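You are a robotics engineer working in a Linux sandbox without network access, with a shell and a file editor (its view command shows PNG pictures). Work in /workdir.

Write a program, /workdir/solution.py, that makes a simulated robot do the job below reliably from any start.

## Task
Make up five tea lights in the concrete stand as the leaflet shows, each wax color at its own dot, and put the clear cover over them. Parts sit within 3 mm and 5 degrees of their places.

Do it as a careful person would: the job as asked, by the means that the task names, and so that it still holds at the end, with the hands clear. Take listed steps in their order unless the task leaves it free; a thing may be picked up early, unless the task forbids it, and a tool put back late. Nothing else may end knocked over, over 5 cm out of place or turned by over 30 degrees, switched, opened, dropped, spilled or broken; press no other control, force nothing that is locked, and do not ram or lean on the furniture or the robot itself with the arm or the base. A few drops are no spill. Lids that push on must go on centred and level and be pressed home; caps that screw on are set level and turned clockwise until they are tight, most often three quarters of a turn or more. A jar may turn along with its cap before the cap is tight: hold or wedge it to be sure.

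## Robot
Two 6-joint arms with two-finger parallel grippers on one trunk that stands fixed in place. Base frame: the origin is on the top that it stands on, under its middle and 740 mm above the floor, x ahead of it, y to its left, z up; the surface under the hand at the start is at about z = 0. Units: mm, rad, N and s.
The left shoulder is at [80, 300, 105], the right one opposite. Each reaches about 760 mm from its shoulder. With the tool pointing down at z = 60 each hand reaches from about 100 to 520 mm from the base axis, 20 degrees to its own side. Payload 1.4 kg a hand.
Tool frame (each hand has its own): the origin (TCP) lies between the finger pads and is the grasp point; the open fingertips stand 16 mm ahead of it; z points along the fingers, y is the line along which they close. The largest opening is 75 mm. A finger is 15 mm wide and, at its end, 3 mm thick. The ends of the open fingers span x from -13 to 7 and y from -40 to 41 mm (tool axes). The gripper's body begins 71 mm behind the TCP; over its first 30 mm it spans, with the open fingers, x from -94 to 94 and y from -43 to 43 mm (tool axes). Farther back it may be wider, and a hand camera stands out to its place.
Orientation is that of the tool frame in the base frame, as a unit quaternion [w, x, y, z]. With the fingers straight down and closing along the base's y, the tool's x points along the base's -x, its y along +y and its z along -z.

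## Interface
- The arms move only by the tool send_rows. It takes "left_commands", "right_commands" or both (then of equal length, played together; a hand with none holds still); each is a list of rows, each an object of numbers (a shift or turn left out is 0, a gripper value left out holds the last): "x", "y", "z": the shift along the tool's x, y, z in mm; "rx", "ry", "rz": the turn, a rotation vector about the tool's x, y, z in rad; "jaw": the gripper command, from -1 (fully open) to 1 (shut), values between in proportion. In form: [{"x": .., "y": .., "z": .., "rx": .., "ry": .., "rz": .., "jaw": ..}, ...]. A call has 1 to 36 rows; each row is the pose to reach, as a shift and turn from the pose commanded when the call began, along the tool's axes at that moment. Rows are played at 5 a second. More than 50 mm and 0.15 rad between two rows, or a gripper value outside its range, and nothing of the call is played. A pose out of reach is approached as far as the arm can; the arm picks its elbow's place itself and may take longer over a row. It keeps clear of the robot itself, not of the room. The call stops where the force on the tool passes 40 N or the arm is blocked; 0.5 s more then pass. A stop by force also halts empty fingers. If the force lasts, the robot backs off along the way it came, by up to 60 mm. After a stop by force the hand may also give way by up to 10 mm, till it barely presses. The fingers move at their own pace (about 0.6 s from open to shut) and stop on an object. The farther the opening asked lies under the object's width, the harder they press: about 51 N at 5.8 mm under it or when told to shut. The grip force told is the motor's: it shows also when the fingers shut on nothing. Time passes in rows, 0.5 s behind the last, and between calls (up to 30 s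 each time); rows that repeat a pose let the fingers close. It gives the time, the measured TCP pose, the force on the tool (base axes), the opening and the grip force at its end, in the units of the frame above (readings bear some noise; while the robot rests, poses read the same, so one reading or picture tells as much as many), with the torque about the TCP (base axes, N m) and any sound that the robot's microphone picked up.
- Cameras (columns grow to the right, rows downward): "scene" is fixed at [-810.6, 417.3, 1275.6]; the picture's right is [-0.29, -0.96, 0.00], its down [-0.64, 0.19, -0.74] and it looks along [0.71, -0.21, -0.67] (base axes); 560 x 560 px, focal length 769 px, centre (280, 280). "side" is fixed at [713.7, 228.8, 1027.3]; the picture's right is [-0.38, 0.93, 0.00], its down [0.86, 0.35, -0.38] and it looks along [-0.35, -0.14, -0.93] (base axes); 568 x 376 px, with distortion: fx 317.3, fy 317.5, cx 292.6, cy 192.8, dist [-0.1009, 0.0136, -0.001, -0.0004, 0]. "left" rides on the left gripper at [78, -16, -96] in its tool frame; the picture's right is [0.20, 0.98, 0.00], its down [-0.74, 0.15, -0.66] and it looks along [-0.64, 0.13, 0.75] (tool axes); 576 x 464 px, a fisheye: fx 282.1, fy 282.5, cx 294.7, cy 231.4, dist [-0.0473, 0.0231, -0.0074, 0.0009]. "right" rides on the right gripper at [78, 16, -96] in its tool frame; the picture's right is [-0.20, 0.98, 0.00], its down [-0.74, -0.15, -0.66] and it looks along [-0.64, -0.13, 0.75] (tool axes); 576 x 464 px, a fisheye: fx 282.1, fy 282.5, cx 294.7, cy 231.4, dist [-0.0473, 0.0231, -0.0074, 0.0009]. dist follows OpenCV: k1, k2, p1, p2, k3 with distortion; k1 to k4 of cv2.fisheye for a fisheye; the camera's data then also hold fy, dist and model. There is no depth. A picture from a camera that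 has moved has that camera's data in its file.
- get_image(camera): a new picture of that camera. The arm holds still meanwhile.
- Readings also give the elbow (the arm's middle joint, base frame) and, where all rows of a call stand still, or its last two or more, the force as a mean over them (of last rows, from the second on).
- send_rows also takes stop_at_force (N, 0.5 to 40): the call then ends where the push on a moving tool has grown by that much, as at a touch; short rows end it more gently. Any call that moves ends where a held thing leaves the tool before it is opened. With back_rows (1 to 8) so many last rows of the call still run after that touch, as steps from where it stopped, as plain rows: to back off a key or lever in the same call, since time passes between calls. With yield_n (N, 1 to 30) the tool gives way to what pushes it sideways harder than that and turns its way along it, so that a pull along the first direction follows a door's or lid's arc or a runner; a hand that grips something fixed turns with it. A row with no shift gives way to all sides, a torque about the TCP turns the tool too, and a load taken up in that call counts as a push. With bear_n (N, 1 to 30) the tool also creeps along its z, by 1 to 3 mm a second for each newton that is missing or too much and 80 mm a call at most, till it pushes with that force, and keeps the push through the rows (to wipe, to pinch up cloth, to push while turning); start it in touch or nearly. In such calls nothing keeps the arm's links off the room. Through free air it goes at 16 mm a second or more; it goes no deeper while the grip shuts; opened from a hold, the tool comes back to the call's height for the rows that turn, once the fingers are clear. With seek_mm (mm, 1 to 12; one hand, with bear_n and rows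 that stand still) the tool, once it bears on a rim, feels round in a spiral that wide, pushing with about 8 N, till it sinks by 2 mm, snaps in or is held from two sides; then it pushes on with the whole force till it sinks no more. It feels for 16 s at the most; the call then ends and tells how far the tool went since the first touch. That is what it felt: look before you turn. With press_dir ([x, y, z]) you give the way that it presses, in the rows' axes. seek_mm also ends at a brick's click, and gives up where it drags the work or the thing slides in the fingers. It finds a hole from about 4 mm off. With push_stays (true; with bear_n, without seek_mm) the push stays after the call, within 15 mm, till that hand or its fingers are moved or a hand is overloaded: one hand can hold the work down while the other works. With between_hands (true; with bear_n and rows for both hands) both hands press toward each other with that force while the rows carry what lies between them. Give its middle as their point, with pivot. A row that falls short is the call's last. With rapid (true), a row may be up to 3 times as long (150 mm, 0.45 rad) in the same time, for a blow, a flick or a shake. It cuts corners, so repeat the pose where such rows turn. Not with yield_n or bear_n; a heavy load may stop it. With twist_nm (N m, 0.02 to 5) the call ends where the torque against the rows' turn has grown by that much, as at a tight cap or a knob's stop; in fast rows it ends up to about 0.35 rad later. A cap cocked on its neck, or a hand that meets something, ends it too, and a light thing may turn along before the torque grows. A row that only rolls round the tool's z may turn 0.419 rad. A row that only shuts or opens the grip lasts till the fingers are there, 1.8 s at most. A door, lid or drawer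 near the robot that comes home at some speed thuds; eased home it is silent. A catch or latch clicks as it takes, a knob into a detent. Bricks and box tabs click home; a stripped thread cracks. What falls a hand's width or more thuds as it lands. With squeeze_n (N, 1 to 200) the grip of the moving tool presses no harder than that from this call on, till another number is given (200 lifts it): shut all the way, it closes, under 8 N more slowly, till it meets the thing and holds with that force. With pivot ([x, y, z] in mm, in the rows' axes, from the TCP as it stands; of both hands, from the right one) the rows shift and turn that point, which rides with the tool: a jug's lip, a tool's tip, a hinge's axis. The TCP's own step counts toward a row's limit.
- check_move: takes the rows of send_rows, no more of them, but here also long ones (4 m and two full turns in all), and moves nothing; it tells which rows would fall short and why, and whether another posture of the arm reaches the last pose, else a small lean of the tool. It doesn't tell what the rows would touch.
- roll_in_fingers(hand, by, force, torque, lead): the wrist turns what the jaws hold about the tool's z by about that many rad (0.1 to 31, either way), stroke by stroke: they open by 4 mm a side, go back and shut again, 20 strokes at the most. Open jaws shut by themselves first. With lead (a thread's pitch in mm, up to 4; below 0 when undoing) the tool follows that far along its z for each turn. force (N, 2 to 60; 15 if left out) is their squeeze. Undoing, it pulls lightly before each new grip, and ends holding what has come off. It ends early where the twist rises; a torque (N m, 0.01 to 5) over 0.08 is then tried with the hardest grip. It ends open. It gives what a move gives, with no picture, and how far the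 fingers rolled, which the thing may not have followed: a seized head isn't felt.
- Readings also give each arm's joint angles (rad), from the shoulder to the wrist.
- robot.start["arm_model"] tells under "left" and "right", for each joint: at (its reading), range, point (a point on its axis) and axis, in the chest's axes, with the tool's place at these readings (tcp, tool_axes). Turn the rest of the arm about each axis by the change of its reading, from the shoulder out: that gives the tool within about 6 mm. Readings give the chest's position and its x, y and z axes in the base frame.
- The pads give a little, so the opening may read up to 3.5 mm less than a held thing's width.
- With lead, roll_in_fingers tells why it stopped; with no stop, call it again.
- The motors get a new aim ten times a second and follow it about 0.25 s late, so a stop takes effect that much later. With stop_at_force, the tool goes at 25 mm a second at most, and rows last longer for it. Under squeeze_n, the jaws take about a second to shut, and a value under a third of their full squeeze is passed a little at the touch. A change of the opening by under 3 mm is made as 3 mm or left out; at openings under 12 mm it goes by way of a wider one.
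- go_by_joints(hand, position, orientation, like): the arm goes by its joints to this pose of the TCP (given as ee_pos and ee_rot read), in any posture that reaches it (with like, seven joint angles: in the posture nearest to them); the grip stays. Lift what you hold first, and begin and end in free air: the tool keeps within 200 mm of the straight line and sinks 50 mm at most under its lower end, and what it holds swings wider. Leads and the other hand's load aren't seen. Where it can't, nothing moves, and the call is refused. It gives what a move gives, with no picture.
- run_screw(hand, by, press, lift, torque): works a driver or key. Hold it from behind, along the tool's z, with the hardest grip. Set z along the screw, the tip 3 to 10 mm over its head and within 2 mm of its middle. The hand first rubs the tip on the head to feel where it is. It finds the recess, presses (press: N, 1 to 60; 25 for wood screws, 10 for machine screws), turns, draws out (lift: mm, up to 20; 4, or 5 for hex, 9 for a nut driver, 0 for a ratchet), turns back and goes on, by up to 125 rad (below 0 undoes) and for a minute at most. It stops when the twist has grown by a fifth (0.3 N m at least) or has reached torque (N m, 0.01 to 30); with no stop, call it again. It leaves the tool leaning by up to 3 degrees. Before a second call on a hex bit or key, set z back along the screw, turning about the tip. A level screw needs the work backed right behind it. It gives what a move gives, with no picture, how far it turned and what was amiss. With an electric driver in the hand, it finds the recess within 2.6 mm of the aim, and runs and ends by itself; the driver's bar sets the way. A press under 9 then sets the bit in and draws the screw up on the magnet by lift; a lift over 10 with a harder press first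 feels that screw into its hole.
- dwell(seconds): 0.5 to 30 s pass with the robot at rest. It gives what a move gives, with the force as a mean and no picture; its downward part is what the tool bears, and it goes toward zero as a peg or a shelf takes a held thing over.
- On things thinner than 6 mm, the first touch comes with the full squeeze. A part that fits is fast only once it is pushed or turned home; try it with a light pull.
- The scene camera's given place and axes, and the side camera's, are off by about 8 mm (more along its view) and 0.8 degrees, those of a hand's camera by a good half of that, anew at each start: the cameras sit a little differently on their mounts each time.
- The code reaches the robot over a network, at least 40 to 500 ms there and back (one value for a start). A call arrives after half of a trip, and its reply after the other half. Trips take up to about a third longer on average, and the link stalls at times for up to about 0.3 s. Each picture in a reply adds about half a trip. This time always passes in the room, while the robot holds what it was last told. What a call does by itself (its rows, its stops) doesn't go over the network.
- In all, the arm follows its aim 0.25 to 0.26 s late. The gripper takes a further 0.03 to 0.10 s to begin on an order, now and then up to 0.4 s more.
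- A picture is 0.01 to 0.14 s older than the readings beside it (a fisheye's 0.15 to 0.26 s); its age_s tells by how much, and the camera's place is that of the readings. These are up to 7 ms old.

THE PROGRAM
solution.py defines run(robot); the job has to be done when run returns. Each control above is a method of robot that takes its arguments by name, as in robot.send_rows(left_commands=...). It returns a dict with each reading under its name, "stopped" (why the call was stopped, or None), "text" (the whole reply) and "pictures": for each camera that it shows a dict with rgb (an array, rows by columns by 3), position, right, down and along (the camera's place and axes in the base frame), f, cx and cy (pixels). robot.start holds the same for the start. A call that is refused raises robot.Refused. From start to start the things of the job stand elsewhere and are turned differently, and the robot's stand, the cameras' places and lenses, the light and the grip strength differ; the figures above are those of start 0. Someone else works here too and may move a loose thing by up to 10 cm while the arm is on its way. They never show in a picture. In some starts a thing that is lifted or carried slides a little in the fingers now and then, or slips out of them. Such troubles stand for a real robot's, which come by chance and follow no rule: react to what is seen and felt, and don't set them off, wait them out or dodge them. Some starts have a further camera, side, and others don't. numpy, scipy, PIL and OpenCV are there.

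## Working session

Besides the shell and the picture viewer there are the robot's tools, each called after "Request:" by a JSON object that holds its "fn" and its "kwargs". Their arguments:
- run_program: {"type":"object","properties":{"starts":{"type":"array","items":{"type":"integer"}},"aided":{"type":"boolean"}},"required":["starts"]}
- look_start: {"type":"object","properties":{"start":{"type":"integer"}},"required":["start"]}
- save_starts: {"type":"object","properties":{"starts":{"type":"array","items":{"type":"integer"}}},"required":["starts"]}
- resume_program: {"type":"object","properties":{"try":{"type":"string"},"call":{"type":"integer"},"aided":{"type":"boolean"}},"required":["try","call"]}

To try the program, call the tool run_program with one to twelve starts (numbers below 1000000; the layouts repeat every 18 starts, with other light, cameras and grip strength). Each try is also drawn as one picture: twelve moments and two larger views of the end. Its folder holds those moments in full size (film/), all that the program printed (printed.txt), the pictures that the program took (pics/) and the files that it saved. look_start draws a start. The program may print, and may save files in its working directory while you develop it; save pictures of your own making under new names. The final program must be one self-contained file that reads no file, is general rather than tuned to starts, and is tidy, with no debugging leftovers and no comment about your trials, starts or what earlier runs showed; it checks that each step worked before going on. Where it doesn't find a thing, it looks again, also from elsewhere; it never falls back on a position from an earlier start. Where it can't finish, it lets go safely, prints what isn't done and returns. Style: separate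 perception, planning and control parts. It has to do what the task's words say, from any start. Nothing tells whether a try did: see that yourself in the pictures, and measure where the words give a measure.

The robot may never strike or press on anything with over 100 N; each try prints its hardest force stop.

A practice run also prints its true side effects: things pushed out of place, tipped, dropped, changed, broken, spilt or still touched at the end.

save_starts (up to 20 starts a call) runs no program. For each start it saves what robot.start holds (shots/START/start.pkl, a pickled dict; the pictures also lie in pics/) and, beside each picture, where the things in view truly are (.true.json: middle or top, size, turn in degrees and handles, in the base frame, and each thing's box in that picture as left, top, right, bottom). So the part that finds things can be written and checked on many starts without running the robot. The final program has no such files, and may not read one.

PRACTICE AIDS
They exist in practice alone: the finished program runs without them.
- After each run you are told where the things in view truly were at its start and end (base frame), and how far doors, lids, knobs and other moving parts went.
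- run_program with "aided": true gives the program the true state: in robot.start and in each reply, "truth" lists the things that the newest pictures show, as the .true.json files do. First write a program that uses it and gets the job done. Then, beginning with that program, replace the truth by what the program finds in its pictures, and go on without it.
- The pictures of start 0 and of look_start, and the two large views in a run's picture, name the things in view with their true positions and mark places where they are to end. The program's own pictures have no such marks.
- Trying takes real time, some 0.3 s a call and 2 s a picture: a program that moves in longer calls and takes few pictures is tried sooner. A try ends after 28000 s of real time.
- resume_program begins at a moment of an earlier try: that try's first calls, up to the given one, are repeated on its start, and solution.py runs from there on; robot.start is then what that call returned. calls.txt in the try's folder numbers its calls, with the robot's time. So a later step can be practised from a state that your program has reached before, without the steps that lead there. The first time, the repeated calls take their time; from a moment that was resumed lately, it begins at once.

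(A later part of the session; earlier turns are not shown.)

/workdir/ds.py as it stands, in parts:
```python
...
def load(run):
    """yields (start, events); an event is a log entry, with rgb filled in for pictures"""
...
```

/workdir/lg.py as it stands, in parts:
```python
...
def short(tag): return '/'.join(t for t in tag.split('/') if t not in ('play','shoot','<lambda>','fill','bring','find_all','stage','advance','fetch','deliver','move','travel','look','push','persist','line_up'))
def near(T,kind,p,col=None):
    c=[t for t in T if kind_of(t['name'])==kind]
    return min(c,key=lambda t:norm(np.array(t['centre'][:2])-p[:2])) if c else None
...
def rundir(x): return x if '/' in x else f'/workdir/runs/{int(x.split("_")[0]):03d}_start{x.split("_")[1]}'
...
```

Request:
{"fn": "run_program", "kwargs": {"starts": [175,176,177,178,179,180,181,184,186,187,188,191], "aided": true}}

```text
start 175: the program ran to its end; ended at 1128 s after 513 calls; force stops 0; side effects: none; picture: runs/034_start175/film.png
truly, at the start (base frame, mm): concrete tea light stand middle [344.0, 200.0, 9.0], turned -90.0 degrees; tea light cup middle [228.0, 282.0, 11.0], turned -145.0 degrees; tea light cup middle [275.0, 212.0, 11.0], turned 97.0 degrees; tea light cup middle [410.0, 652.0, 11.0], turned -153.0 degrees; tea light cup middle [154.0, 464.0, 11.0], turned -88.0 degrees; tea light cup middle [340.0, 461.0, 11.0], turned 39.0 degrees; tea light wick middle [414.0, 326.0, 16.0], turned 157.0 degrees; tea light wick middle [398.0, 487.0, 16.0], turned -6.0 degrees; tea light wick middle [271.0, 91.0, 16.0], turned -4.0 degrees; tea light wick middle [187.0, 154.0, 16.0], turned -81.0 degrees; tea light wick middle [452.0, 190.0, 16.0], turned -150.0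 degrees; pink wax blank middle [479.0, -152.0, 10.0], turned -48.0 degrees; yellow wax blank middle [221.0, 50.0, 10.0], turned -40.0 degrees; green wax blank middle [291.0, -257.0, 10.0], turned -120.0 degrees; blue wax blank middle [160.0, 288.0, 10.0], turned -64.0 degrees; purple wax blank middle [325.0, -130.0, 10.0], turned 113.0 degrees
truly, at the end (base frame, mm): concrete tea light stand middle [344.0, 200.0, 9.0], turned -90.0 degrees; tea light cup middle [343.0, 152.0, 21.0], turned -173.0 degrees; tea light cup middle [343.0, 104.0, 21.0], turned 85.0 degrees; tea light cup middle [344.0, 296.0, 21.0], turned 52.0 degrees; tea light cup middle [343.0, 248.0, 21.0], turned -163.0 degrees; tea light cup middle [344.0, 200.0, 21.0], turned -14.0 degrees; tea light wick middle [343.0, 200.0, 28.0], turned 133.0 degrees; tea light wick middle [343.0, 296.0, 28.0], turned -30.0 degrees; tea light wick middle [344.0, 248.0, 28.0], turned -46.0 degrees; pink wax blank middle [344.0, 296.0, 23.0], turned 71.0 degrees; yellow wax blank middle [343.0, 247.0, 23.0], turned 56.0 degrees; green wax blank middle [344.0, 200.0, 23.0], turned -48.0 degrees; blue wax blank middle [344.0, 152.0, 23.0], turned -124.0 degrees; purple wax blank middle [343.0, 103.0, 23.0], turned -115.0 degrees; clear dust cover middle [344.0, 199.0, 29.0], turned 90.0 degrees
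#139 Setback: the cup has slid in the fingers.
#412 Setback: the cover isn't seen where it was.
#433 top 2.5 0.0
#435 top 2.4 0.0
#437 top 2.2 0.5
#437 Setback: the cover isn't seen where it was.
#450 Setback: the cover isn't seen where it was.
#462 Setback: the cover isn't seen where it was.
#483 top 2.6 0.0
#485 top 2.9 0.5
#512 felt 52.1
#513 [513 calls 1165s cpu 81s 571MB vm]

start 176: the program ran to its end; ended at 1176 s after 554 calls; force stops 0; side effects: none; picture: runs/034_start176/film.png
truly, at the start (base frame, mm): concrete tea light stand middle [370.0, 199.0, 9.0], turned -135.0 degrees; tea light cup middle [319.0, 299.0, 11.0], turned 84.0 degrees; tea light cup middle [571.0, 388.0, 11.0], turned 176.0 degrees; tea light cup middle [608.0, 589.0, 11.0], turned 25.0 degrees; tea light cup middle [467.0, 423.0, 11.0], turned 75.0 degrees; tea light cup middle [636.0, 332.0, 11.0], turned -39.0 degrees; tea light wick middle [152.0, 39.0, 16.0], turned -23.0 degrees; tea light wick middle [703.0, 349.0, 16.0], turned 180.0 degrees; tea light wick middle [615.0, 167.0, 16.0], turned -135.0 degrees; tea light wick middle [181.0, 118.0, 16.0], turned -109.0 degrees; tea light wick middle [227.0, 174.0, 16.0], turned 162.0 degrees; pink wax blank middle [221.0, 5.0, 10.0], turned -180.0 degrees; yellow wax blank middle [425.0, -12.0, 10.0], turned 152.0 degrees; green wax blank middle [269.0, 60.0, 10.0], turned -73.0 degrees; blue wax blank middle [310.0, -141.0, 10.0], turned 28.0 degrees; purple wax blank middle [533.0, 99.0, 10.0], turned 119.0 degrees
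truly, at the end (base frame, mm): concrete tea light stand middle [369.0, 199.0, 9.0], turned -135.0 degrees; tea light cup middle [302.0, 131.0, 21.0], turned 29.0 degrees; tea light cup middle [369.0, 199.0, 21.0], turned 31.0 degrees; tea light cup middle [437.0, 267.0, 21.0], turned -61.0 degrees; tea light cup middle [335.0, 165.0, 21.0], turned -14.0 degrees; tea light cup middle [403.0, 233.0, 21.0], turned -62.0 degrees; tea light wick middle [369.0, 199.0, 28.0], turned -147.0 degrees; tea light wick middle [335.0, 165.0, 28.0], turned -98.0 degrees; tea light wick middle [301.0, 131.0, 28.0], turned 122.0 degrees; pink wax blank middle [437.0, 267.0, 23.0], turned -36.0 degrees; yellow wax blank middle [403.0, 233.0, 23.0], turned -75.0 degrees; green wax blank middle [369.0, 199.0, 23.0], turned -109.0 degrees; blue wax blank middle [335.0, 166.0, 23.0], turned -104.0 degrees; purple wax blank middle [302.0, 131.0, 23.0], turned 153.0 degrees; clear dust cover middle [369.0, 198.0, 29.0], turned -135.0 degrees
#81 Setback: the cup has slid in the fingers.
#415 Setback: the cover isn't seen where it was.
#437 Setback: the cover isn't seen where it was.
#459 Setback: the cover isn't seen where it was.
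#481 Setback: the cover isn't seen where it was.
#503 Setback: the cover isn't seen where it was.
#528 top 3.8 2.5
#530 top 3.8 0.5
#553 felt 50.4
#554 [554 calls 1291s cpu 84s 595MB vm]

start 177: the program ran to its end; ended at 948 s after 487 calls; force stops 0; side effects: none; picture: runs/034_start177/film.png
truly, at the start (base frame, mm): concrete tea light stand middle [388.0, 209.0, 9.0], turned -137.0 degrees; tea light cup middle [658.0, 351.0, 11.0], turned -97.0 degrees; tea light cup middle [333.0, 389.0, 11.0], turned -151.0 degrees; tea light cup middle [421.0, 363.0, 11.0], turned -97.0 degrees; tea light cup middle [664.0, 530.0, 11.0], turned 65.0 degrees; tea light cup middle [567.0, 324.0, 11.0], turned -7.0 degrees; tea light wick middle [316.0, 500.0, 16.0], turned 80.0 degrees; tea light wick middle [220.0, 136.0, 16.0], turned 160.0 degrees; tea light wick middle [503.0, 338.0, 16.0], turned -52.0 degrees; tea light wick middle [176.0, -56.0, 16.0], turned -42.0 degrees; tea light wick middle [336.0, -12.0, 16.0], turned 56.0 degrees; pink wax blank middle [240.0, -26.0, 10.0], turned 9.0 degrees; yellow wax blank middle [241.0, 239.0, 10.0], turned 114.0 degrees; green wax blank middle [290.0, 53.0, 10.0], turned -110.0 degrees; blue wax blank middle [294.0, 324.0, 10.0], turned -96.0 degrees; purple wax blank middle [136.0, 156.0, 10.0], turned -10.0 degrees
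truly, at the end (base frame, mm): concrete tea light stand middle [387.0, 208.0, 9.0], turned -137.0 degrees; tea light cup middle [423.0, 241.0, 21.0], turned -111.0 degrees; tea light cup middle [352.0, 176.0, 21.0], turned 149.0 degrees; tea light cup middle [317.0, 143.0, 21.0], turned -152.0 degrees; tea light cup middle [457.0, 274.0, 21.0], turned 7.0 degrees; tea light cup middle [387.0, 209.0, 21.0], turned -131.0 degrees; tea light wick middle [352.0, 176.0, 28.0], turned 161.0 degrees; tea light wick middle [316.0, 143.0, 28.0], turned 163.0 degrees; pink wax blank middle [457.0, 274.0, 23.0], turned 57.0 degrees; yellow wax blank middle [422.0, 241.0, 23.0], turned 126.0 degrees; green wax blank middle [386.0, 208.0, 23.0], turned -146.0 degrees; blue wax blank middle [352.0, 176.0, 23.0], turned 168.0 degrees; purple wax blank middle [317.0, 144.0, 23.0], turned -43.0 degrees; clear dust cover middle [387.0, 208.0, 29.0], turned -137.0 degrees; leaflet middle [505.0, -107.0, 133.0], turned -139.0 degrees
#147 Setback: the cup has slid in the fingers.
#207 Setback: the cup has slid in the fingers.
#435 Setback: the cover isn't seen where it was.
#459 top 3.6 3.0
#461 top 3.5 0.0
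#486 felt 50.5
#487 [487 calls 1105s cpu 72s 526MB vm]

start 178: the program ran to its end; ended at 880 s after 435 calls; force stops 0; side effects: none; picture: runs/034_start178/film.png
truly, at the start (base frame, mm): concrete tea light stand middle [349.0, -17.0, 9.0], turned -94.0 degrees; tea light cup middle [321.0, 322.0, 11.0], turned -106.0 degrees; tea light cup middle [297.0, 159.0, 11.0], turned 172.0 degrees; tea light cup middle [391.0, 314.0, 11.0], turned -146.0 degrees; tea light cup middle [87.0, 108.0, 11.0], turned -19.0 degrees; tea light cup middle [154.0, 43.0, 11.0], turned 89.0 degrees; tea light wick middle [448.0, -126.0, 16.0], turned -113.0 degrees; tea light wick middle [192.0, 330.0, 16.0], turned -115.0 degrees; tea light wick middle [276.0, 73.0, 16.0], turned 60.0 degrees; tea light wick middle [510.0, -107.0, 16.0], turned -141.0 degrees; tea light wick middle [167.0, -68.0, 16.0], turned 145.0 degrees; pink wax blank middle [363.0, -247.0, 10.0], turned -93.0 degrees; yellow wax blank middle [540.0, -257.0, 10.0], turned -31.0 degrees; green wax blank middle [118.0, -34.0, 10.0], turned -1.0 degrees; blue wax blank middle [435.0, -285.0, 10.0], turned 29.0 degrees; purple wax blank middle [288.0, -276.0, 10.0], turned -119.0 degrees
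truly, at the end (base frame, mm): concrete tea light stand middle [349.0, -17.0, 9.0], turned -94.0 degrees; tea light cup middle [356.0, 79.0, 21.0], turned -158.0 degrees; tea light cup middle [342.0, -113.0, 21.0], turned -115.0 degrees; tea light cup middle [353.0, 32.0, 21.0], turned 178.0 degrees; tea light cup middle [349.0, -17.0, 21.0], turned 62.0 degrees; tea light cup middle [345.0, -65.0, 21.0], turned 65.0 degrees; tea light wick middle [356.0, 79.0, 28.0], turned -163.0 degrees; pink wax blank middle [356.0, 79.0, 23.0], turned 63.0 degrees; yellow wax blank middle [353.0, 31.0, 23.0], turned -152.0 degrees; green wax blank middle [349.0, -16.0, 23.0], turned -122.0 degrees; blue wax blank middle [344.0, -65.0, 23.0], turned -19.0 degrees; purple wax blank middle [341.0, -113.0, 23.0], turned -156.0 degrees; clear dust cover middle [349.0, -17.0, 29.0], turned -94.0 degrees
#405 top 4.1 2.0
#434 felt 50.6
#435 [435 calls 962s cpu 66s 439MB vm]

start 179: the program ran to its end; ended at 1189 s after 575 calls; force stops 0; side effects: none; picture: runs/034_start179/film.png
truly, at the start (base frame, mm): concrete tea light stand middle [367.0, 229.0, 9.0], turned -143.0 degrees; tea light cup middle [351.0, 375.0, 11.0], turned -55.0 degrees; tea light cup middle [507.0, 495.0, 11.0], turned -55.0 degrees; tea light cup middle [678.0, 225.0, 11.0], turned 153.0 degrees; tea light cup middle [665.0, 517.0, 11.0], turned -26.0 degrees; tea light cup middle [652.0, 422.0, 11.0], turned 5.0 degrees; tea light wick middle [545.0, 358.0, 16.0], turned -28.0 degrees; tea light wick middle [13.0, 153.0, 16.0], turned -139.0 degrees; pink wax blank middle [159.0, 14.0, 10.0], turned 87.0 degrees; yellow wax blank middle [336.0, 58.0, 10.0], turned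 120.0 degrees; green wax blank middle [174.0, 149.0, 10.0], turned -177.0 degrees; blue wax blank middle [204.0, 286.0, 10.0], turned -31.0 degrees; purple wax blank middle [220.0, -41.0, 10.0], turned 26.0 degrees; clear dust cover middle [484.0, 179.0, 21.0], turned -135.0 degrees; leaflet middle [470.0, -82.0, 133.0], turned -142.0 degrees
truly, at the end (base frame, mm): concrete tea light stand middle [367.0, 229.0, 9.0], turned -143.0 degrees; tea light cup middle [290.0, 172.0, 21.0], turned -126.0 degrees; tea light cup middle [329.0, 200.0, 21.0], turned 145.0 degrees; tea light cup middle [367.0, 229.0, 21.0], turned 105.0 degrees; tea light cup middle [444.0, 287.0, 21.0], turned 13.0 degrees; tea light cup middle [406.0, 258.0, 21.0], turned -39.0 degrees; tea light wick middle [328.0, 200.0, 28.0], turned 33.0 degrees; tea light wick middle [290.0, 173.0, 28.0], turned 119.0 degrees; pink wax blank middle [444.0, 286.0, 23.0], turned -46.0 degrees; yellow wax blank middle [406.0, 258.0, 23.0], turned -108.0 degrees; green wax blank middle [367.0, 229.0, 23.0], turned 147.0 degrees; blue wax blank middle [329.0, 199.0, 23.0], turned -151.0 degrees; purple wax blank middle [290.0, 172.0, 23.0], turned -82.0 degrees; clear dust cover middle [367.0, 228.0, 29.0], turned -143.0 degrees; leaflet middle [470.0, -82.0, 133.0], turned -142.0 degrees
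#76 Setback: the cup isn't seen where it was.
#179 Setback: the cup has slid in the fingers.
#205 swinging
#547 top 4.0 1.0
#574 felt 50.5
#575 [575 calls 1358s cpu 90s 330MB vm]

start 180: the program ran to its end; ended at 1271 s after 590 calls; force stops 0; side effects: none; picture: runs/034_start180/film.png
truly, at the start (base frame, mm): concrete tea light stand middle [416.0, -29.0, 9.0], turned -176.0 degrees; tea light cup middle [484.0, 194.0, 11.0], turned 19.0 degrees; tea light cup middle [533.0, 105.0, 11.0], turned 51.0 degrees; tea light cup middle [781.0, -65.0, 11.0], turned 97.0 degrees; tea light cup middle [633.0, 84.0, 11.0], turned 179.0 degrees; tea light cup middle [679.0, -112.0, 11.0], turned 9.0 degrees; tea light wick middle [657.0, -168.0, 16.0], turned 82.0 degrees; tea light wick middle [561.0, 50.0, 16.0], turned -109.0 degrees; tea light wick middle [446.0, -216.0, 16.0], turned 177.0 degrees; tea light wick middle [297.0, 192.0, 16.0], turned -134.0 degrees; tea light wick middle [252.0, 81.0, 16.0], turned 179.0 degrees; pink wax blank middle [393.0, 169.0, 10.0], turned 161.0 degrees; yellow wax blank middle [18.0, -115.0, 10.0], turned -44.0 degrees; green wax blank middle [349.0, 57.0, 10.0], turned -177.0 degrees; blue wax blank middle [437.0, 92.0, 10.0], turned 167.0 degrees; purple wax blank middle [183.0, 36.0, 10.0], turned 155.0 degrees
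truly, at the end (base frame, mm): concrete tea light stand middle [416.0, -30.0, 9.0], turned -176.0 degrees; tea light cup middle [512.0, -23.0, 21.0], turned -68.0 degrees; tea light cup middle [320.0, -37.0, 21.0], turned 167.0 degrees; tea light cup middle [464.0, -26.0, 21.0], turned -17.0 degrees; tea light cup middle [368.0, -33.0, 21.0], turned -159.0 degrees; tea light cup middle [416.0, -30.0, 21.0], turned -144.0 degrees; tea light wick middle [513.0, -23.0, 28.0], turned 121.0 degrees; tea light wick middle [367.0, -33.0, 28.0], turned -135.0 degrees; tea light wick middle [464.0, -27.0, 28.0], turned -32.0 degrees; tea light wick middle [415.0, -29.0, 28.0], turned -61.0 degrees; pink wax blank middle [513.0, -23.0, 23.0], turned 149.0 degrees; yellow wax blank middle [464.0, -27.0, 23.0], turned -164.0 degrees; green wax blank middle [416.0, -29.0, 23.0], turned 168.0 degrees; blue wax blank middle [368.0, -32.0, 23.0], turned -2.0 degrees; purple wax blank middle [321.0, -38.0, 23.0], turned 83.0 degrees; clear dust cover middle [416.0, -30.0, 29.0], turned -176.0 degrees
#100 Setback: the cup isn't seen where it was.
#140 The cup doesn't seem to sit well in its place.
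#417 Setback: the wick has slid in the fingers.
#423 Setback: the wick has slid in the fingers.
#562 top 3.5 2.5
#589 felt 50.7
#590 [590 calls 1446s cpu 96s 296MB vm]

start 181: the program ran to its end; ended at 1759 s after 790 calls; force stops 0; side effects: none; picture: runs/034_start181/film.png
truly, at the start (base frame, mm): concrete tea light stand middle [311.0, -53.0, 9.0], turned 180.0 degrees; tea light cup middle [647.0, -128.0, 11.0], turned 113.0 degrees; tea light cup middle [639.0, 158.0, 11.0], turned 10.0 degrees; tea light cup middle [752.0, -117.0, 11.0], turned 171.0 degrees; tea light cup middle [513.0, -6.0, 11.0], turned 101.0 degrees; tea light cup middle [417.0, 51.0, 11.0], turned -103.0 degrees; tea light wick middle [565.0, 48.0, 16.0], turned 77.0 degrees; tea light wick middle [325.0, 225.0, 16.0], turned 53.0 degrees; tea light wick middle [616.0, 34.0, 16.0], turned -117.0 degrees; tea light wick middle [222.0, 107.0, 16.0], turned -125.0 degrees; tea light wick middle [268.0, -216.0, 16.0], turned 169.0 degrees; pink wax blank middle [232.0, 194.0, 10.0], turned -55.0 degrees; yellow wax blank middle [230.0, 55.0, 10.0], turned -147.0 degrees; green wax blank middle [135.0, -105.0, 10.0], turned -70.0 degrees; blue wax blank middle [329.0, 127.0, 10.0], turned 133.0 degrees; purple wax blank middle [105.0, 61.0, 10.0], turned -63.0 degrees
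truly, at the end (base frame, mm): concrete tea light stand middle [310.0, -54.0, 9.0], turned 180.0 degrees; tea light cup middle [310.0, -53.0, 21.0], turned 150.0 degrees; tea light cup middle [406.0, -54.0, 21.0], turned -149.0 degrees; tea light cup middle [358.0, -54.0, 21.0], turned -133.0 degrees; tea light cup middle [262.0, -53.0, 21.0], turned -80.0 degrees; tea light cup middle [214.0, -53.0, 21.0], turned 76.0 degrees; tea light wick middle [310.0, -53.0, 28.0], turned 49.0 degrees; tea light wick middle [358.0, -52.0, 28.0], turned 125.0 degrees; tea light wick middle [406.0, -53.0, 28.0], turned 70.0 degrees; tea light wick middle [261.0, -53.0, 28.0], turned 151.0 degrees; tea light wick middle [214.0, -52.0, 28.0], turned -105.0 degrees; pink wax blank middle [406.0, -53.0, 23.0], turned -59.0 degrees; yellow wax blank middle [358.0, -53.0, 23.0], turned 117.0 degrees; green wax blank middle [309.0, -53.0, 23.0], turned -81.0 degrees; blue wax blank middle [262.0, -53.0, 23.0], turned 37.0 degrees; purple wax blank middle [214.0, -53.0, 23.0], turned -122.0 degrees
#50 Setback: the cup isn't seen where it was.
#129 The cup doesn't seem to sit well in its place.
#261 Setback: the cup has slid in the fingers.
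#549 top 4.2 1.5
#555 Setback: the right arm was stopped on its way (stopped in row 10 (right hand): the held thing left the tool; the commanded pose is now the measured one).
#576 top 3.2 4.0
#578 top 3.0 1.5
#590 Setback: the right hand met something on its way down.
#599 Setback: the right hand met something on its way down.
#608 Setback: the right hand met something on its way down.
#630 top 3.4 5.5
#632 top 2.9 0.5
#635 Setback: the right arm was stopped on its way (stopped in row 7 (right hand): the held thing left the tool; the commanded pose is now the measured one).
#653 Setback: the cover isn't seen where it was.
#672 Setback: the cover isn't seen where it was.
#691 Setback: the cover isn't seen where it was.
#710 Setback: the cover isn't seen where it was.
#729 Setback: the cover isn't seen where it was.
#748 Setback: the cover isn't seen where it was.
#767 Setback: the cover isn't seen where it was.
#786 Setback: the cover isn't seen where it was.
#790 Not done: 1 x cover isn't in place.
#790 [790 calls 1881s cpu 125s 333MB vm]

start 184: the program ran to its end; ended at 1167 s after 546 calls; force stops 0; side effects: none; picture: runs/034_start184/film.png
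truly, at the start (base frame, mm): concrete tea light stand middle [399.0, 169.0, 9.0], turned -136.0 degrees; tea light cup middle [298.0, 224.0, 11.0], turned 110.0 degrees; tea light cup middle [558.0, 317.0, 11.0], turned -143.0 degrees; tea light cup middle [648.0, 525.0, 11.0], turned 84.0 degrees; tea light cup middle [754.0, 239.0, 11.0], turned -99.0 degrees; tea light cup middle [660.0, 225.0, 11.0], turned 66.0 degrees; tea light wick middle [246.0, 161.0, 16.0], turned -52.0 degrees; tea light wick middle [620.0, 268.0, 16.0], turned -74.0 degrees; tea light wick middle [248.0, -120.0, 16.0], turned 127.0 degrees; tea light wick middle [254.0, 292.0, 16.0], turned -17.0 degrees; tea light wick middle [212.0, -69.0, 16.0], turned 165.0 degrees; pink wax blank middle [478.0, 36.0, 10.0], turned 5.0 degrees; yellow wax blank middle [258.0, -181.0, 10.0], turned -56.0 degrees; green wax blank middle [175.0, 70.0, 10.0], turned 122.0 degrees; blue wax blank middle [367.0, 324.0, 10.0], turned 65.0 degrees; purple wax blank middle [261.0, -31.0, 10.0], turned -19.0 degrees
truly, at the end (base frame, mm): concrete tea light stand middle [399.0, 168.0, 9.0], turned -136.0 degrees; tea light cup middle [330.0, 101.0, 21.0], turned 76.0 degrees; tea light cup middle [365.0, 135.0, 21.0], turned 67.0 degrees; tea light cup middle [468.0, 235.0, 21.0], turned 135.0 degrees; tea light cup middle [433.0, 202.0, 21.0], turned 135.0 degrees; tea light cup middle [399.0, 168.0, 21.0], turned 63.0 degrees; tea light wick middle [330.0, 101.0, 28.0], turned -86.0 degrees; pink wax blank middle [468.0, 235.0, 23.0], turned -115.0 degrees; yellow wax blank middle [433.0, 201.0, 23.0], turned -8.0 degrees; green wax blank middle [399.0, 169.0, 23.0], turned 98.0 degrees; blue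 wax blank middle [365.0, 136.0, 23.0], turned -31.0 degrees; purple wax blank middle [330.0, 101.0, 23.0], turned -55.0 degrees; clear dust cover middle [399.0, 168.0, 29.0], turned -136.0 degrees
#85 Setback: the cup has slid in the fingers.
#299 Setback: the wick has slid in the fingers.
#473 Setback: the left arm was stopped on its way (stopped in row 10 (left hand): the held thing left the tool; the commanded pose is now the measured one).
#518 top 4.2 1.5
#545 felt 51.2
#546 [546 calls 1291s cpu 79s 356MB vm]

start 186: the program ran to its end; ended at 1155 s after 550 calls; force stops 0; side effects: none; picture: runs/034_start186/film.png
truly, at the start (base frame, mm): concrete tea light stand middle [410.0, -30.0, 9.0], turned 173.0 degrees; tea light cup middle [741.0, -58.0, 11.0], turned -179.0 degrees; tea light cup middle [633.0, 130.0, 11.0], turned 65.0 degrees; tea light cup middle [690.0, -187.0, 11.0], turned -142.0 degrees; tea light cup middle [476.0, 129.0, 11.0], turned -100.0 degrees; tea light cup middle [554.0, 120.0, 11.0], turned 160.0 degrees; tea light wick middle [380.0, 154.0, 16.0], turned -35.0 degrees; tea light wick middle [524.0, -113.0, 16.0], turned -154.0 degrees; tea light wick middle [261.0, -177.0, 16.0], turned -126.0 degrees; tea light wick middle [167.0, -46.0, 16.0], turned 47.0 degrees; tea light wick middle [271.0, -132.0, 16.0], turned 95.0 degrees; pink wax blank middle [239.0, -7.0, 10.0], turned -64.0 degrees; yellow wax blank middle [200.0, -147.0, 10.0], turned 173.0 degrees; green wax blank middle [112.0, -68.0, 10.0], turned -132.0 degrees; blue wax blank middle [299.0, 111.0, 10.0], turned -158.0 degrees; purple wax blank middle [372.0, 75.0, 10.0], turned -33.0 degrees
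truly, at the end (base frame, mm): concrete tea light stand middle [410.0, -30.0, 9.0], turned 173.0 degrees; tea light cup middle [314.0, -18.0, 21.0], turned -142.0 degrees; tea light cup middle [410.0, -30.0, 21.0], turned -64.0 degrees; tea light cup middle [362.0, -24.0, 21.0], turned 86.0 degrees; tea light cup middle [505.0, -42.0, 21.0], turned -121.0 degrees; tea light cup middle [457.0, -36.0, 21.0], turned 129.0 degrees; tea light wick middle [411.0, -29.0, 28.0], turned 61.0 degrees; tea light wick middle [505.0, -42.0, 28.0], turned -141.0 degrees; tea light wick middle [362.0, -24.0, 28.0], turned -48.0 degrees; tea light wick middle [314.0, -18.0, 28.0], turned 81.0 degrees; tea light wick middle [457.0, -36.0, 28.0], turned -25.0 degrees; pink wax blank middle [506.0, -41.0, 23.0], turned -76.0 degrees; yellow wax blank middle [457.0, -36.0, 23.0], turned -91.0 degrees; green wax blank middle [410.0, -30.0, 23.0], turned 101.0 degrees; blue wax blank middle [362.0, -24.0, 23.0], turned 94.0 degrees; purple wax blank middle [314.0, -18.0, 23.0], turned -152.0 degrees
#141 swinging
#359 Setback: the left arm was stopped on its way (stopped in row 8 (left hand): the held thing left the tool; the commanded pose is now the measured one).
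#371 The wax has slipped out over its place.
#379 The wax doesn't seem to sit well in its place.
#524 top 4.3 1.0
#549 felt 51.0
#550 [550 calls 1281s cpu 88s 704MB vm]

start 187: the program ran to its end; ended at 917 s after 453 calls; force stops 0; side effects: none; picture: runs/034_start187/film.png
truly, at the start (base frame, mm): concrete tea light stand middle [399.0, 181.0, 9.0], turned -138.0 degrees; tea light cup middle [452.0, 4.0, 11.0], turned -24.0 degrees; tea light cup middle [313.0, 377.0, 11.0], turned 85.0 degrees; tea light cup middle [752.0, 222.0, 11.0], turned 68.0 degrees; tea light cup middle [403.0, 302.0, 11.0], turned 87.0 degrees; tea light cup middle [552.0, 386.0, 11.0], turned -103.0 degrees; tea light wick middle [251.0, 270.0, 16.0], turned 157.0 degrees; tea light wick middle [224.0, 81.0, 16.0], turned 144.0 degrees; tea light wick middle [532.0, 106.0, 16.0], turned -134.0 degrees; tea light wick middle [335.0, -49.0, 16.0], turned 101.0 degrees; tea light wick middle [337.0, 277.0, 16.0], turned -173.0 degrees; pink wax blank middle [320.0, -101.0, 10.0], turned 53.0 degrees; yellow wax blank middle [229.0, -212.0, 10.0], turned 98.0 degrees; green wax blank middle [234.0, -30.0, 10.0], turned 109.0 degrees; blue wax blank middle [120.0, 154.0, 10.0], turned 25.0 degrees; purple wax blank middle [167.0, 46.0, 10.0], turned 17.0 degrees
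truly, at the end (base frame, mm): concrete tea light stand middle [399.0, 181.0, 9.0], turned -138.0 degrees; tea light cup middle [363.0, 149.0, 21.0], turned -50.0 degrees; tea light cup middle [398.0, 181.0, 21.0], turned 45.0 degrees; tea light cup middle [469.0, 245.0, 21.0], turned 26.0 degrees; tea light cup middle [328.0, 117.0, 21.0], turned 17.0 degrees; tea light cup middle [434.0, 213.0, 21.0], turned 63.0 degrees; tea light wick middle [328.0, 117.0, 28.0], turned 102.0 degrees; pink wax blank middle [469.0, 245.0, 23.0], turned -54.0 degrees; yellow wax blank middle [434.0, 213.0, 23.0], turned 122.0 degrees; green wax blank middle [399.0, 180.0, 23.0], turned -119.0 degrees; blue wax blank middle [363.0, 149.0, 23.0], turned -23.0 degrees; purple wax blank middle [327.0, 116.0, 23.0], turned -19.0 degrees; clear dust cover middle [399.0, 180.0, 29.0], turned -138.0 degrees; leaflet middle [593.0, -71.0, 133.0], turned -137.0 degrees
#94 Setback: the cup isn't seen where it was.
#427 top 4.1 2.0
#452 felt 50.5
#453 [453 calls 1044s cpu 70s 365MB vm]

start 188: the program ran to its end; ended at 1143 s after 477 calls; force stops 0; side effects: none; picture: runs/034_start188/film.png
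truly, at the start (base frame, mm): concrete tea light stand middle [333.0, -30.0, 9.0], turned -178.0 degrees; tea light cup middle [324.0, 89.0, 11.0], turned 18.0 degrees; tea light cup middle [556.0, -21.0, 11.0], turned 158.0 degrees; tea light cup middle [723.0, 102.0, 11.0], turned 151.0 degrees; tea light cup middle [557.0, 49.0, 11.0], turned 167.0 degrees; tea light cup middle [621.0, 28.0, 11.0], turned -91.0 degrees; tea light wick middle [273.0, 47.0, 16.0], turned 123.0 degrees; tea light wick middle [486.0, 63.0, 16.0], turned 37.0 degrees; tea light wick middle [266.0, -210.0, 16.0], turned -82.0 degrees; tea light wick middle [459.0, -86.0, 16.0], turned 99.0 degrees; pink wax blank middle [29.0, -84.0, 10.0], turned 50.0 degrees; yellow wax blank middle [196.0, 195.0, 10.0], turned -112.0 degrees; green wax blank middle [98.0, -137.0, 10.0], turned 7.0 degrees; blue wax blank middle [111.0, -76.0, 10.0], turned -52.0 degrees; purple wax blank middle [178.0, 92.0, 10.0], turned -6.0 degrees; clear dust cover middle [283.0, -118.0, 21.0], turned 176.0 degrees
truly, at the end (base frame, mm): concrete tea light stand middle [333.0, -30.0, 9.0], turned -178.0 degrees; tea light cup middle [237.0, -33.0, 21.0], turned -40.0 degrees; tea light cup middle [285.0, -32.0, 21.0], turned -157.0 degrees; tea light cup middle [429.0, -28.0, 21.0], turned -89.0 degrees; tea light cup middle [333.0, -29.0, 21.0], turned 147.0 degrees; tea light cup middle [381.0, -29.0, 21.0], turned -125.0 degrees; tea light wick middle [237.0, -32.0, 28.0], turned 52.0 degrees; tea light wick middle [333.0, -30.0, 28.0], turned -119.0 degrees; tea light wick middle [381.0, -29.0, 28.0], turned -155.0 degrees; tea light wick middle [429.0, -27.0, 28.0], turned -13.0 degrees; tea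 light wick middle [284.0, -32.0, 28.0], turned 51.0 degrees; pink wax blank middle [429.0, -28.0, 23.0], turned -22.0 degrees; yellow wax blank middle [380.0, -29.0, 23.0], turned -19.0 degrees; green wax blank middle [334.0, -29.0, 23.0], turned 79.0 degrees; blue wax blank middle [284.0, -32.0, 23.0], turned 8.0 degrees; purple wax blank middle [237.0, -33.0, 23.0], turned -77.0 degrees
#114 Setback: the cup isn't seen where it was.
#152 swinging
#449 top 4.1 0.5
#476 felt 50.2
#477 [477 calls 1233s cpu 77s 307MB vm]

start 191: the program ran to its end; ended at 1292 s after 552 calls; force stops 0; side effects: none; picture: runs/034_start191/film.png
truly, at the start (base frame, mm): concrete tea light stand middle [397.0, -58.0, 9.0], turned -179.0 degrees; tea light cup middle [338.0, 21.0, 11.0], turned 87.0 degrees; tea light cup middle [447.0, 76.0, 11.0], turned -70.0 degrees; tea light cup middle [759.0, 96.0, 11.0], turned -120.0 degrees; tea light cup middle [766.0, -20.0, 11.0], turned -137.0 degrees; tea light cup middle [613.0, -63.0, 11.0], turned 24.0 degrees; tea light wick middle [693.0, -103.0, 16.0], turned 142.0 degrees; tea light wick middle [271.0, 57.0, 16.0], turned -169.0 degrees; tea light wick middle [675.0, 51.0, 16.0], turned 22.0 degrees; pink wax blank middle [182.0, -7.0, 10.0], turned 27.0 degrees; yellow wax blank middle [265.0, 188.0, 10.0], turned -31.0 degrees; green wax blank middle [158.0, -72.0, 10.0], turned -18.0 degrees; blue wax blank middle [594.0, 56.0, 10.0], turned 98.0 degrees; purple wax blank middle [76.0, -70.0, 10.0], turned 62.0 degrees; clear dust cover middle [400.0, -145.0, 21.0], turned 178.0 degrees; leaflet middle [427.0, -352.0, 133.0], turned 178.0 degrees
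truly, at the end (base frame, mm): concrete tea light stand middle [397.0, -58.0, 9.0], turned -179.0 degrees; tea light cup middle [301.0, -60.0, 21.0], turned -161.0 degrees; tea light cup middle [348.0, -59.0, 21.0], turned -65.0 degrees; tea light cup middle [493.0, -56.0, 21.0], turned -172.0 degrees; tea light cup middle [445.0, -57.0, 21.0], turned -98.0 degrees; tea light cup middle [397.0, -58.0, 21.0], turned -9.0 degrees; tea light wick middle [300.0, -61.0, 28.0], turned 134.0 degrees; tea light wick middle [397.0, -59.0, 28.0], turned 135.0 degrees; tea light wick middle [348.0, -58.0, 28.0], turned 57.0 degrees; pink wax blank middle [492.0, -55.0, 23.0], turned 27.0 degrees; yellow wax blank middle [446.0, -58.0, 23.0], turned 65.0 degrees; green wax blank middle [396.0, -59.0, 23.0], turned -125.0 degrees; blue wax blank middle [348.0, -58.0, 23.0], turned 74.0 degrees; purple wax blank middle [300.0, -60.0, 23.0], turned 170.0 degrees; clear dust cover middle [396.0, -59.0, 29.0], turned -179.0 degrees; leaflet middle [427.0, -352.0, 133.0], turned 178.0 degrees
#63 Setback: the cup has slid in the fingers.
#377 Setback: the wick has slid in the fingers.
#526 top 4.1 0.5
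#551 felt 50.0
#552 [552 calls 1392s cpu 84s 341MB vm]
```

```bash
cd /workdir; python3 lg.py 34_181 548 640 | grep -v PIC | grep -v "find/survey" | cut -c1-125; python3 - <<'E'
import sys; sys.path.insert(0,'/workdir')
from lg import *
s,log=load(rundir('34_181')); last=None
for e in log:
    c=near(e['reply'].get('truth',[]),'cover',np.zeros(3))
    if c:
        v=(tuple(c['centre']),c['yaw'],c['tilt'])
        b=[t[2].round(2) for t in e['after']['things'] if t[0]=='cover']
        if v!=last: print(e['no'],short(e['tag'])[-20:],v,b)
        last=v
E
```

```text
548 r pick_cover/centre_over/glide 13 [ 0.1 -0.1  5.8] tcp [ 335.1 -134.9   61.1] p3 op 74.8 g 0.0 F [-0.5, 0.3, -0.1] 
550 r pick_cover/glide 13 [-1.8 -1.6 23.6] tcp [ 335.1 -136.4   37.9] p3 op 74.8 g 0.1 F [-0.7, 0.0, -0.1] 
551 r pick_cover/grasp/close_on/grip 6 [0. 0. 0.] tcp [ 335.1 -136.7   37.9] p3 op 57.7 g 15.5 F [-0.7, -1.1, 0.3] 
552 r pick_cover/take_up/withdraw 7 [  4.1   0.4 -53. ] tcp [ 336.3 -135.7   86.9] p3 op 57.7 g 16.4 F [1.1, -0.3, -1.0] 
554 r put_cover/go 13 [14.  84.3  2.7] tcp [315.4 -55.6 105.2] p3 op 34.7 g 0.1 F [-4.6, -4.6, -2.4] stopped in row 10 (right
555 r dropped_into/grip 2 [0. 0. 0.] tcp [316.1 -55.3 105.2] p3 op 19.9 g 0.0 F [-3.3, -2.1, -1.0] 
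556 l recover/grip 2 [0. 0. 0.] tcp [185.4 456.7 171. ] p7 op 43.1 g 0.0 F [-0.1, 0.4, 0.0] 
557 r recover/grip 2 [0. 0. 0.] tcp [315.5 -55.6 104.7] p3 op 0.0 g 18.0 F [0.4, 1.3, 1.3] 
568 r pick_cover/measure_cover/go 18 [100.6 -66.4  45.8] tcp [ 241.8 -122.1   71. ] p1 op 75.0 g 0.0 F [-0.7, 0.0, 0.7] 
569 r pick_cover/measure_cover/glide 13 [-0.3  0.4 -1.4] tcp [ 242.3 -122.3   70.6] p1 op 75.0 g 0.1 F [0.7, -0.1, 1.1] 
571 r pick_cover/measure_cover/go 14 [   6.2 -129.     0. ] tcp [ 238.7 -254.    72.5] p0 op 75.0 g 0.1 F [-0.3, 0.7, 0.3] 
572 r pick_cover/measure_cover/glide 13 [-0.  -0.2 -2.6] tcp [ 239.1 -254.1   72.4] p0 op 75.0 g 0.0 F [0.1, -0.7, 0.9] 
574 r pick_cover/centre_over/go 16 [-88.3  78.8   3.2] tcp [ 327.4 -174.6   69.9] p3 op 75.0 g 0.0 F [-1.4, -0.3, 0.7] 
575 r pick_cover/centre_over/glide 13 [ 0.5 -0.1  6. ] tcp [ 324.3 -172.3   61.3] p3 op 75.0 g 0.1 F [-0.2, -0.1, 0.1] 
577 r pick_cover/centre_over/glide 13 [-0.7 -4.3 -0.4] tcp [ 324.7 -176.7   61.5] p3 op 75.0 g 0.1 F [-1.1, 0.7, -0.4] 
579 r pick_cover/glide 13 [-1.8 -1.8 23.9] tcp [ 325.9 -178.4   37.8] p3 op 75.0 g 0.0 F [0.6, -0.2, -0.4] 
580 r pick_cover/grasp/close_on/grip 6 [0. 0. 0.] tcp [ 326.1 -178.1   37.9] p3 op 57.7 g 16.9 F [0.8, 0.9, 0.4] 
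581 r pick_cover/take_up/withdraw 7 [  3.4   0.7 -53.1] tcp [ 326.7 -177.8   87.4] p3 op 57.7 g 16.4 F [0.5, -0.5, -2.5] 
583 r put_cover/go 16 [  8.4 123.9   2.3] tcp [316.8 -54.7  91.2] p2 op 57.7 g 16.3 F [0.6, 0.0, 0.6] 
585 r put_cover/glide 13 [0.  0.  3.7] tcp [315.  -52.9  85. ] p3 op 57.7 g 17.3 F [-3.2, -2.1, -1.8] 
587 r put_cover/glide 13 [ 1.4  0.1 -0.9] tcp [314.6 -53.3  85. ] p3 op 57.7 g 16.6 F [0.2, -0.5, -1.3] 
589 r put_cover/glide 13 [-4.7  5.  21. ] tcp [315.  -48.4  78.1] p4 op 57.7 g 16.4 F [-1.6, -1.7, 4.6] 
590 r dropped_into/grip 2 [0. 0. 0.] tcp [315.  -48.4  78.1] p4 op 57.7 g 16.4 F [-0.7, -1.0, 4.2] 
591 l recover/grip 2 [0. 0. 0.] tcp [186.1 457.2 170.6] p7 op 75.0 g 0.0 F [1.0, -0.4, -0.6] 
592 r recover/grip 2 [0. 0. 0.] tcp [314.9 -48.5  78.1] p4 op 57.7 g 17.0 F [-0.8, -0.5, 4.2] 
593 r recover/withdraw 6 [  4.   -2.6 -26.2] tcp [315.2 -48.2  91.6] p4 op 57.7 g 16.6 F [-1.0, -0.7, -1.7] 
594 r put_cover/go 8 [-0.  -3.9  1.4] tcp [314.4 -52.5  89.8] p3 op 57.7 g 16.6 F [2.3, 1.2, 0.0] 
596 r put_cover/glide 13 [-0.1 -0.2  3.9] tcp [315.  -54.   85.6] p3 op 57.7 g 16.7 F [-5.2, -3.7, -2.7] 
598 r put_cover/glide 13 [-4.4  4.6 21.1] tcp [315.8 -48.   77.7] p4 op 57.7 g 16.4 F [1.5, 0.5, 5.9] 
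599 r dropped_into/grip 2 [0. 0. 0.] tcp [315.8 -48.   77.7] p4 op 57.7 g 16.6 F [1.1, -0.3, 4.5] 
600 l recover/grip 2 [0. 0. 0.] tcp [186.1 457.2 170.7] p7 op 75.0 g 0.0 F [0.6, -0.4, -0.5] 
601 r recover/grip 2 [0. 0. 0.] tcp [315.7 -48.   77.6] p4 op 57.7 g 17.0 F [0.8, 0.9, 5.6] 
602 r recover/withdraw 6 [  3.7  -1.6 -26.5] tcp [315.8 -47.7  91.5] p4 op 57.7 g 17.1 F [-2.3, -0.9, -1.6] 
603 r put_cover/go 9 [ 0.7 -4.3  1.5] tcp [314.5 -52.1  89.9] p3 op 57.7 g 16.5 F [1.9, 1.9, -0.1] 
605 r put_cover/glide 13 [ 0.1 -0.   3.9] tcp [314.4 -52.9  86.6] p3 op 57.7 g 16.8 F [0.5, -0.4, -1.1] 
607 r put_cover/glide 13 [-4.   5.1 22.1] tcp [315.  -47.7  77.7] p4 op 57.7 g 17.2 F [-0.7, -1.1, 4.5] 
608 r dropped_into/grip 2 [0. 0. 0.] tcp [315.  -47.7  77.7] p4 op 57.7 g 17.0 F [-0.7, -0.7, 4.8] 
609 l recover/grip 2 [0. 0. 0.] tcp [186.1 457.1 170.7] p7 op 75.0 g 0.2 F [1.0, 0.2, -0.6] 
610 r recover/grip 2 [0. 0. 0.] tcp [315.  -47.7  77.7] p4 op 57.7 g 16.3 F [-1.5, -1.3, 4.9] 
611 r recover/withdraw 6 [  4.1  -1.9 -26.5] tcp [315.6 -46.8  90. ] p4 op 57.7 g 16.6 F [-0.8, -1.0, -1.6] 
612 r set_down/put_down/go 17 [ -10.4 -128.1    9.7] tcp [ 325.8 -177.9   89.2] p3 op 57.7 g 16.2 F [0.1, 0.5, 0.2] 
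614 r set_down/put_down/glide 15 [-4.  -0.9 42. ] tcp [ 326.6 -177.3   45.9] p3 op 57.7 g 16.9 F [-0.3, 0.3, 0.4] 
615 r set_down/put_down/glide 13 [-0.  -0.5  7.4] tcp [ 325.8 -177.4   38.5] p3 op 57.7 g 16.9 F [-1.7, -0.7, -1.0] 
616 r set_down/put_down/release/grip 2 [0. 0. 0.] tcp [ 326.  -177.5   38.5] p3 op 74.8 g 0.0 F [-0.7, -0.1, 0.3] 
617 r set_down/put_down/withdraw 6 [  1.7   0.9 -30.5] tcp [ 326.2 -178.    67.2] p3 op 74.8 g 0.0 F [-4.2, -1.6, -1.3] 
619 r pick_cover/measure_cover/go 14 [87.8 48.4  6.5] tcp [ 239.1 -128.7   73.1] p1 op 74.8 g 0.0 F [0.0, -0.1, 1.6] 
620 r pick_cover/measure_cover/glide 13 [-1.3  0.9 -3.3] tcp [ 238.5 -128.1   73.9] p1 op 74.8 g 0.0 F [-0.5, -1.4, -0.5] 
622 r pick_cover/measure_cover/go 14 [   2.8 -126.9    2.3] tcp [ 238.6 -256.1   71.9] p0 op 74.8 g 0.1 F [0.8, 0.1, 0.8] 
623 r pick_cover/measure_cover/glide 13 [-0.4  1.5 -2. ] tcp [ 239.  -255.7   72.3] p1 op 74.8 g 0.0 F [-0.4, -1.0, -1.1] 
625 r pick_cover/measure_cover/go 17 [-22.6 140.6  24.2] tcp [ 258.7 -112.    58.6] p1 op 74.8 g 0.1 F [3.1, 1.9, 7.4] 
626 r pick_cover/measure_cover/glide 13 [-0.4  0.1 -8.7] tcp [ 258.4 -111.9   59.1] p1 op 74.8 g 0.0 F [-0.5, -0.7, -0.3] 
628 r pick_cover/centre_over/go 14 [-65.2 -63.6 -11.4] tcp [ 325.8 -174.9   70.7] p3 op 74.8 g 0.1 F [-1.3, -0.7, 0.9] 
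629 r pick_cover/centre_over/glide 13 [-0.3  0.2  6.3] tcp [ 325.5 -175.8   60.7] p3 op 74.8 g 0.2 F [0.9, -0.7, 0.4] 
631 r pick_cover/centre_over/glide 13 [-0.2 -4.7 -0.8] tcp [ 326.1 -180.2   61.9] p3 op 74.8 g 0.1 F [0.4, 0.8, 0.3] 
633 r pick_cover/glide 13 [-1.3 -1.1 23.8] tcp [ 324.9 -181.    38. ] p3 op 74.8 g 0.1 F [-0.9, -0.5, -0.1] 
634 r pick_cover/grasp/close_on/grip 6 [0. 0. 0.] tcp [ 325.2 -180.7   38.3] p3 op 57.7 g 16.5 F [0.4, 0.7, 0.0] 
635 r pick_cover/take_up/withdraw 7 [  4.2   1.  -53.3] tcp [ 326.2 -180.5   91. ] p3 op 28.3 g 0.1 F [4.5, 0.7, 2.3] stopped
636 l recover/grip 2 [0. 0. 0.] tcp [186.  457.  170.9] p7 op 75.0 g 0.0 F [-0.1, -0.4, 1.3] 
637 r recover/grip 2 [0. 0. 0.] tcp [ 325.6 -180.9   91.3] p3 op 0.0 g 27.8 F [2.2, 0.2, 0.6] 
```

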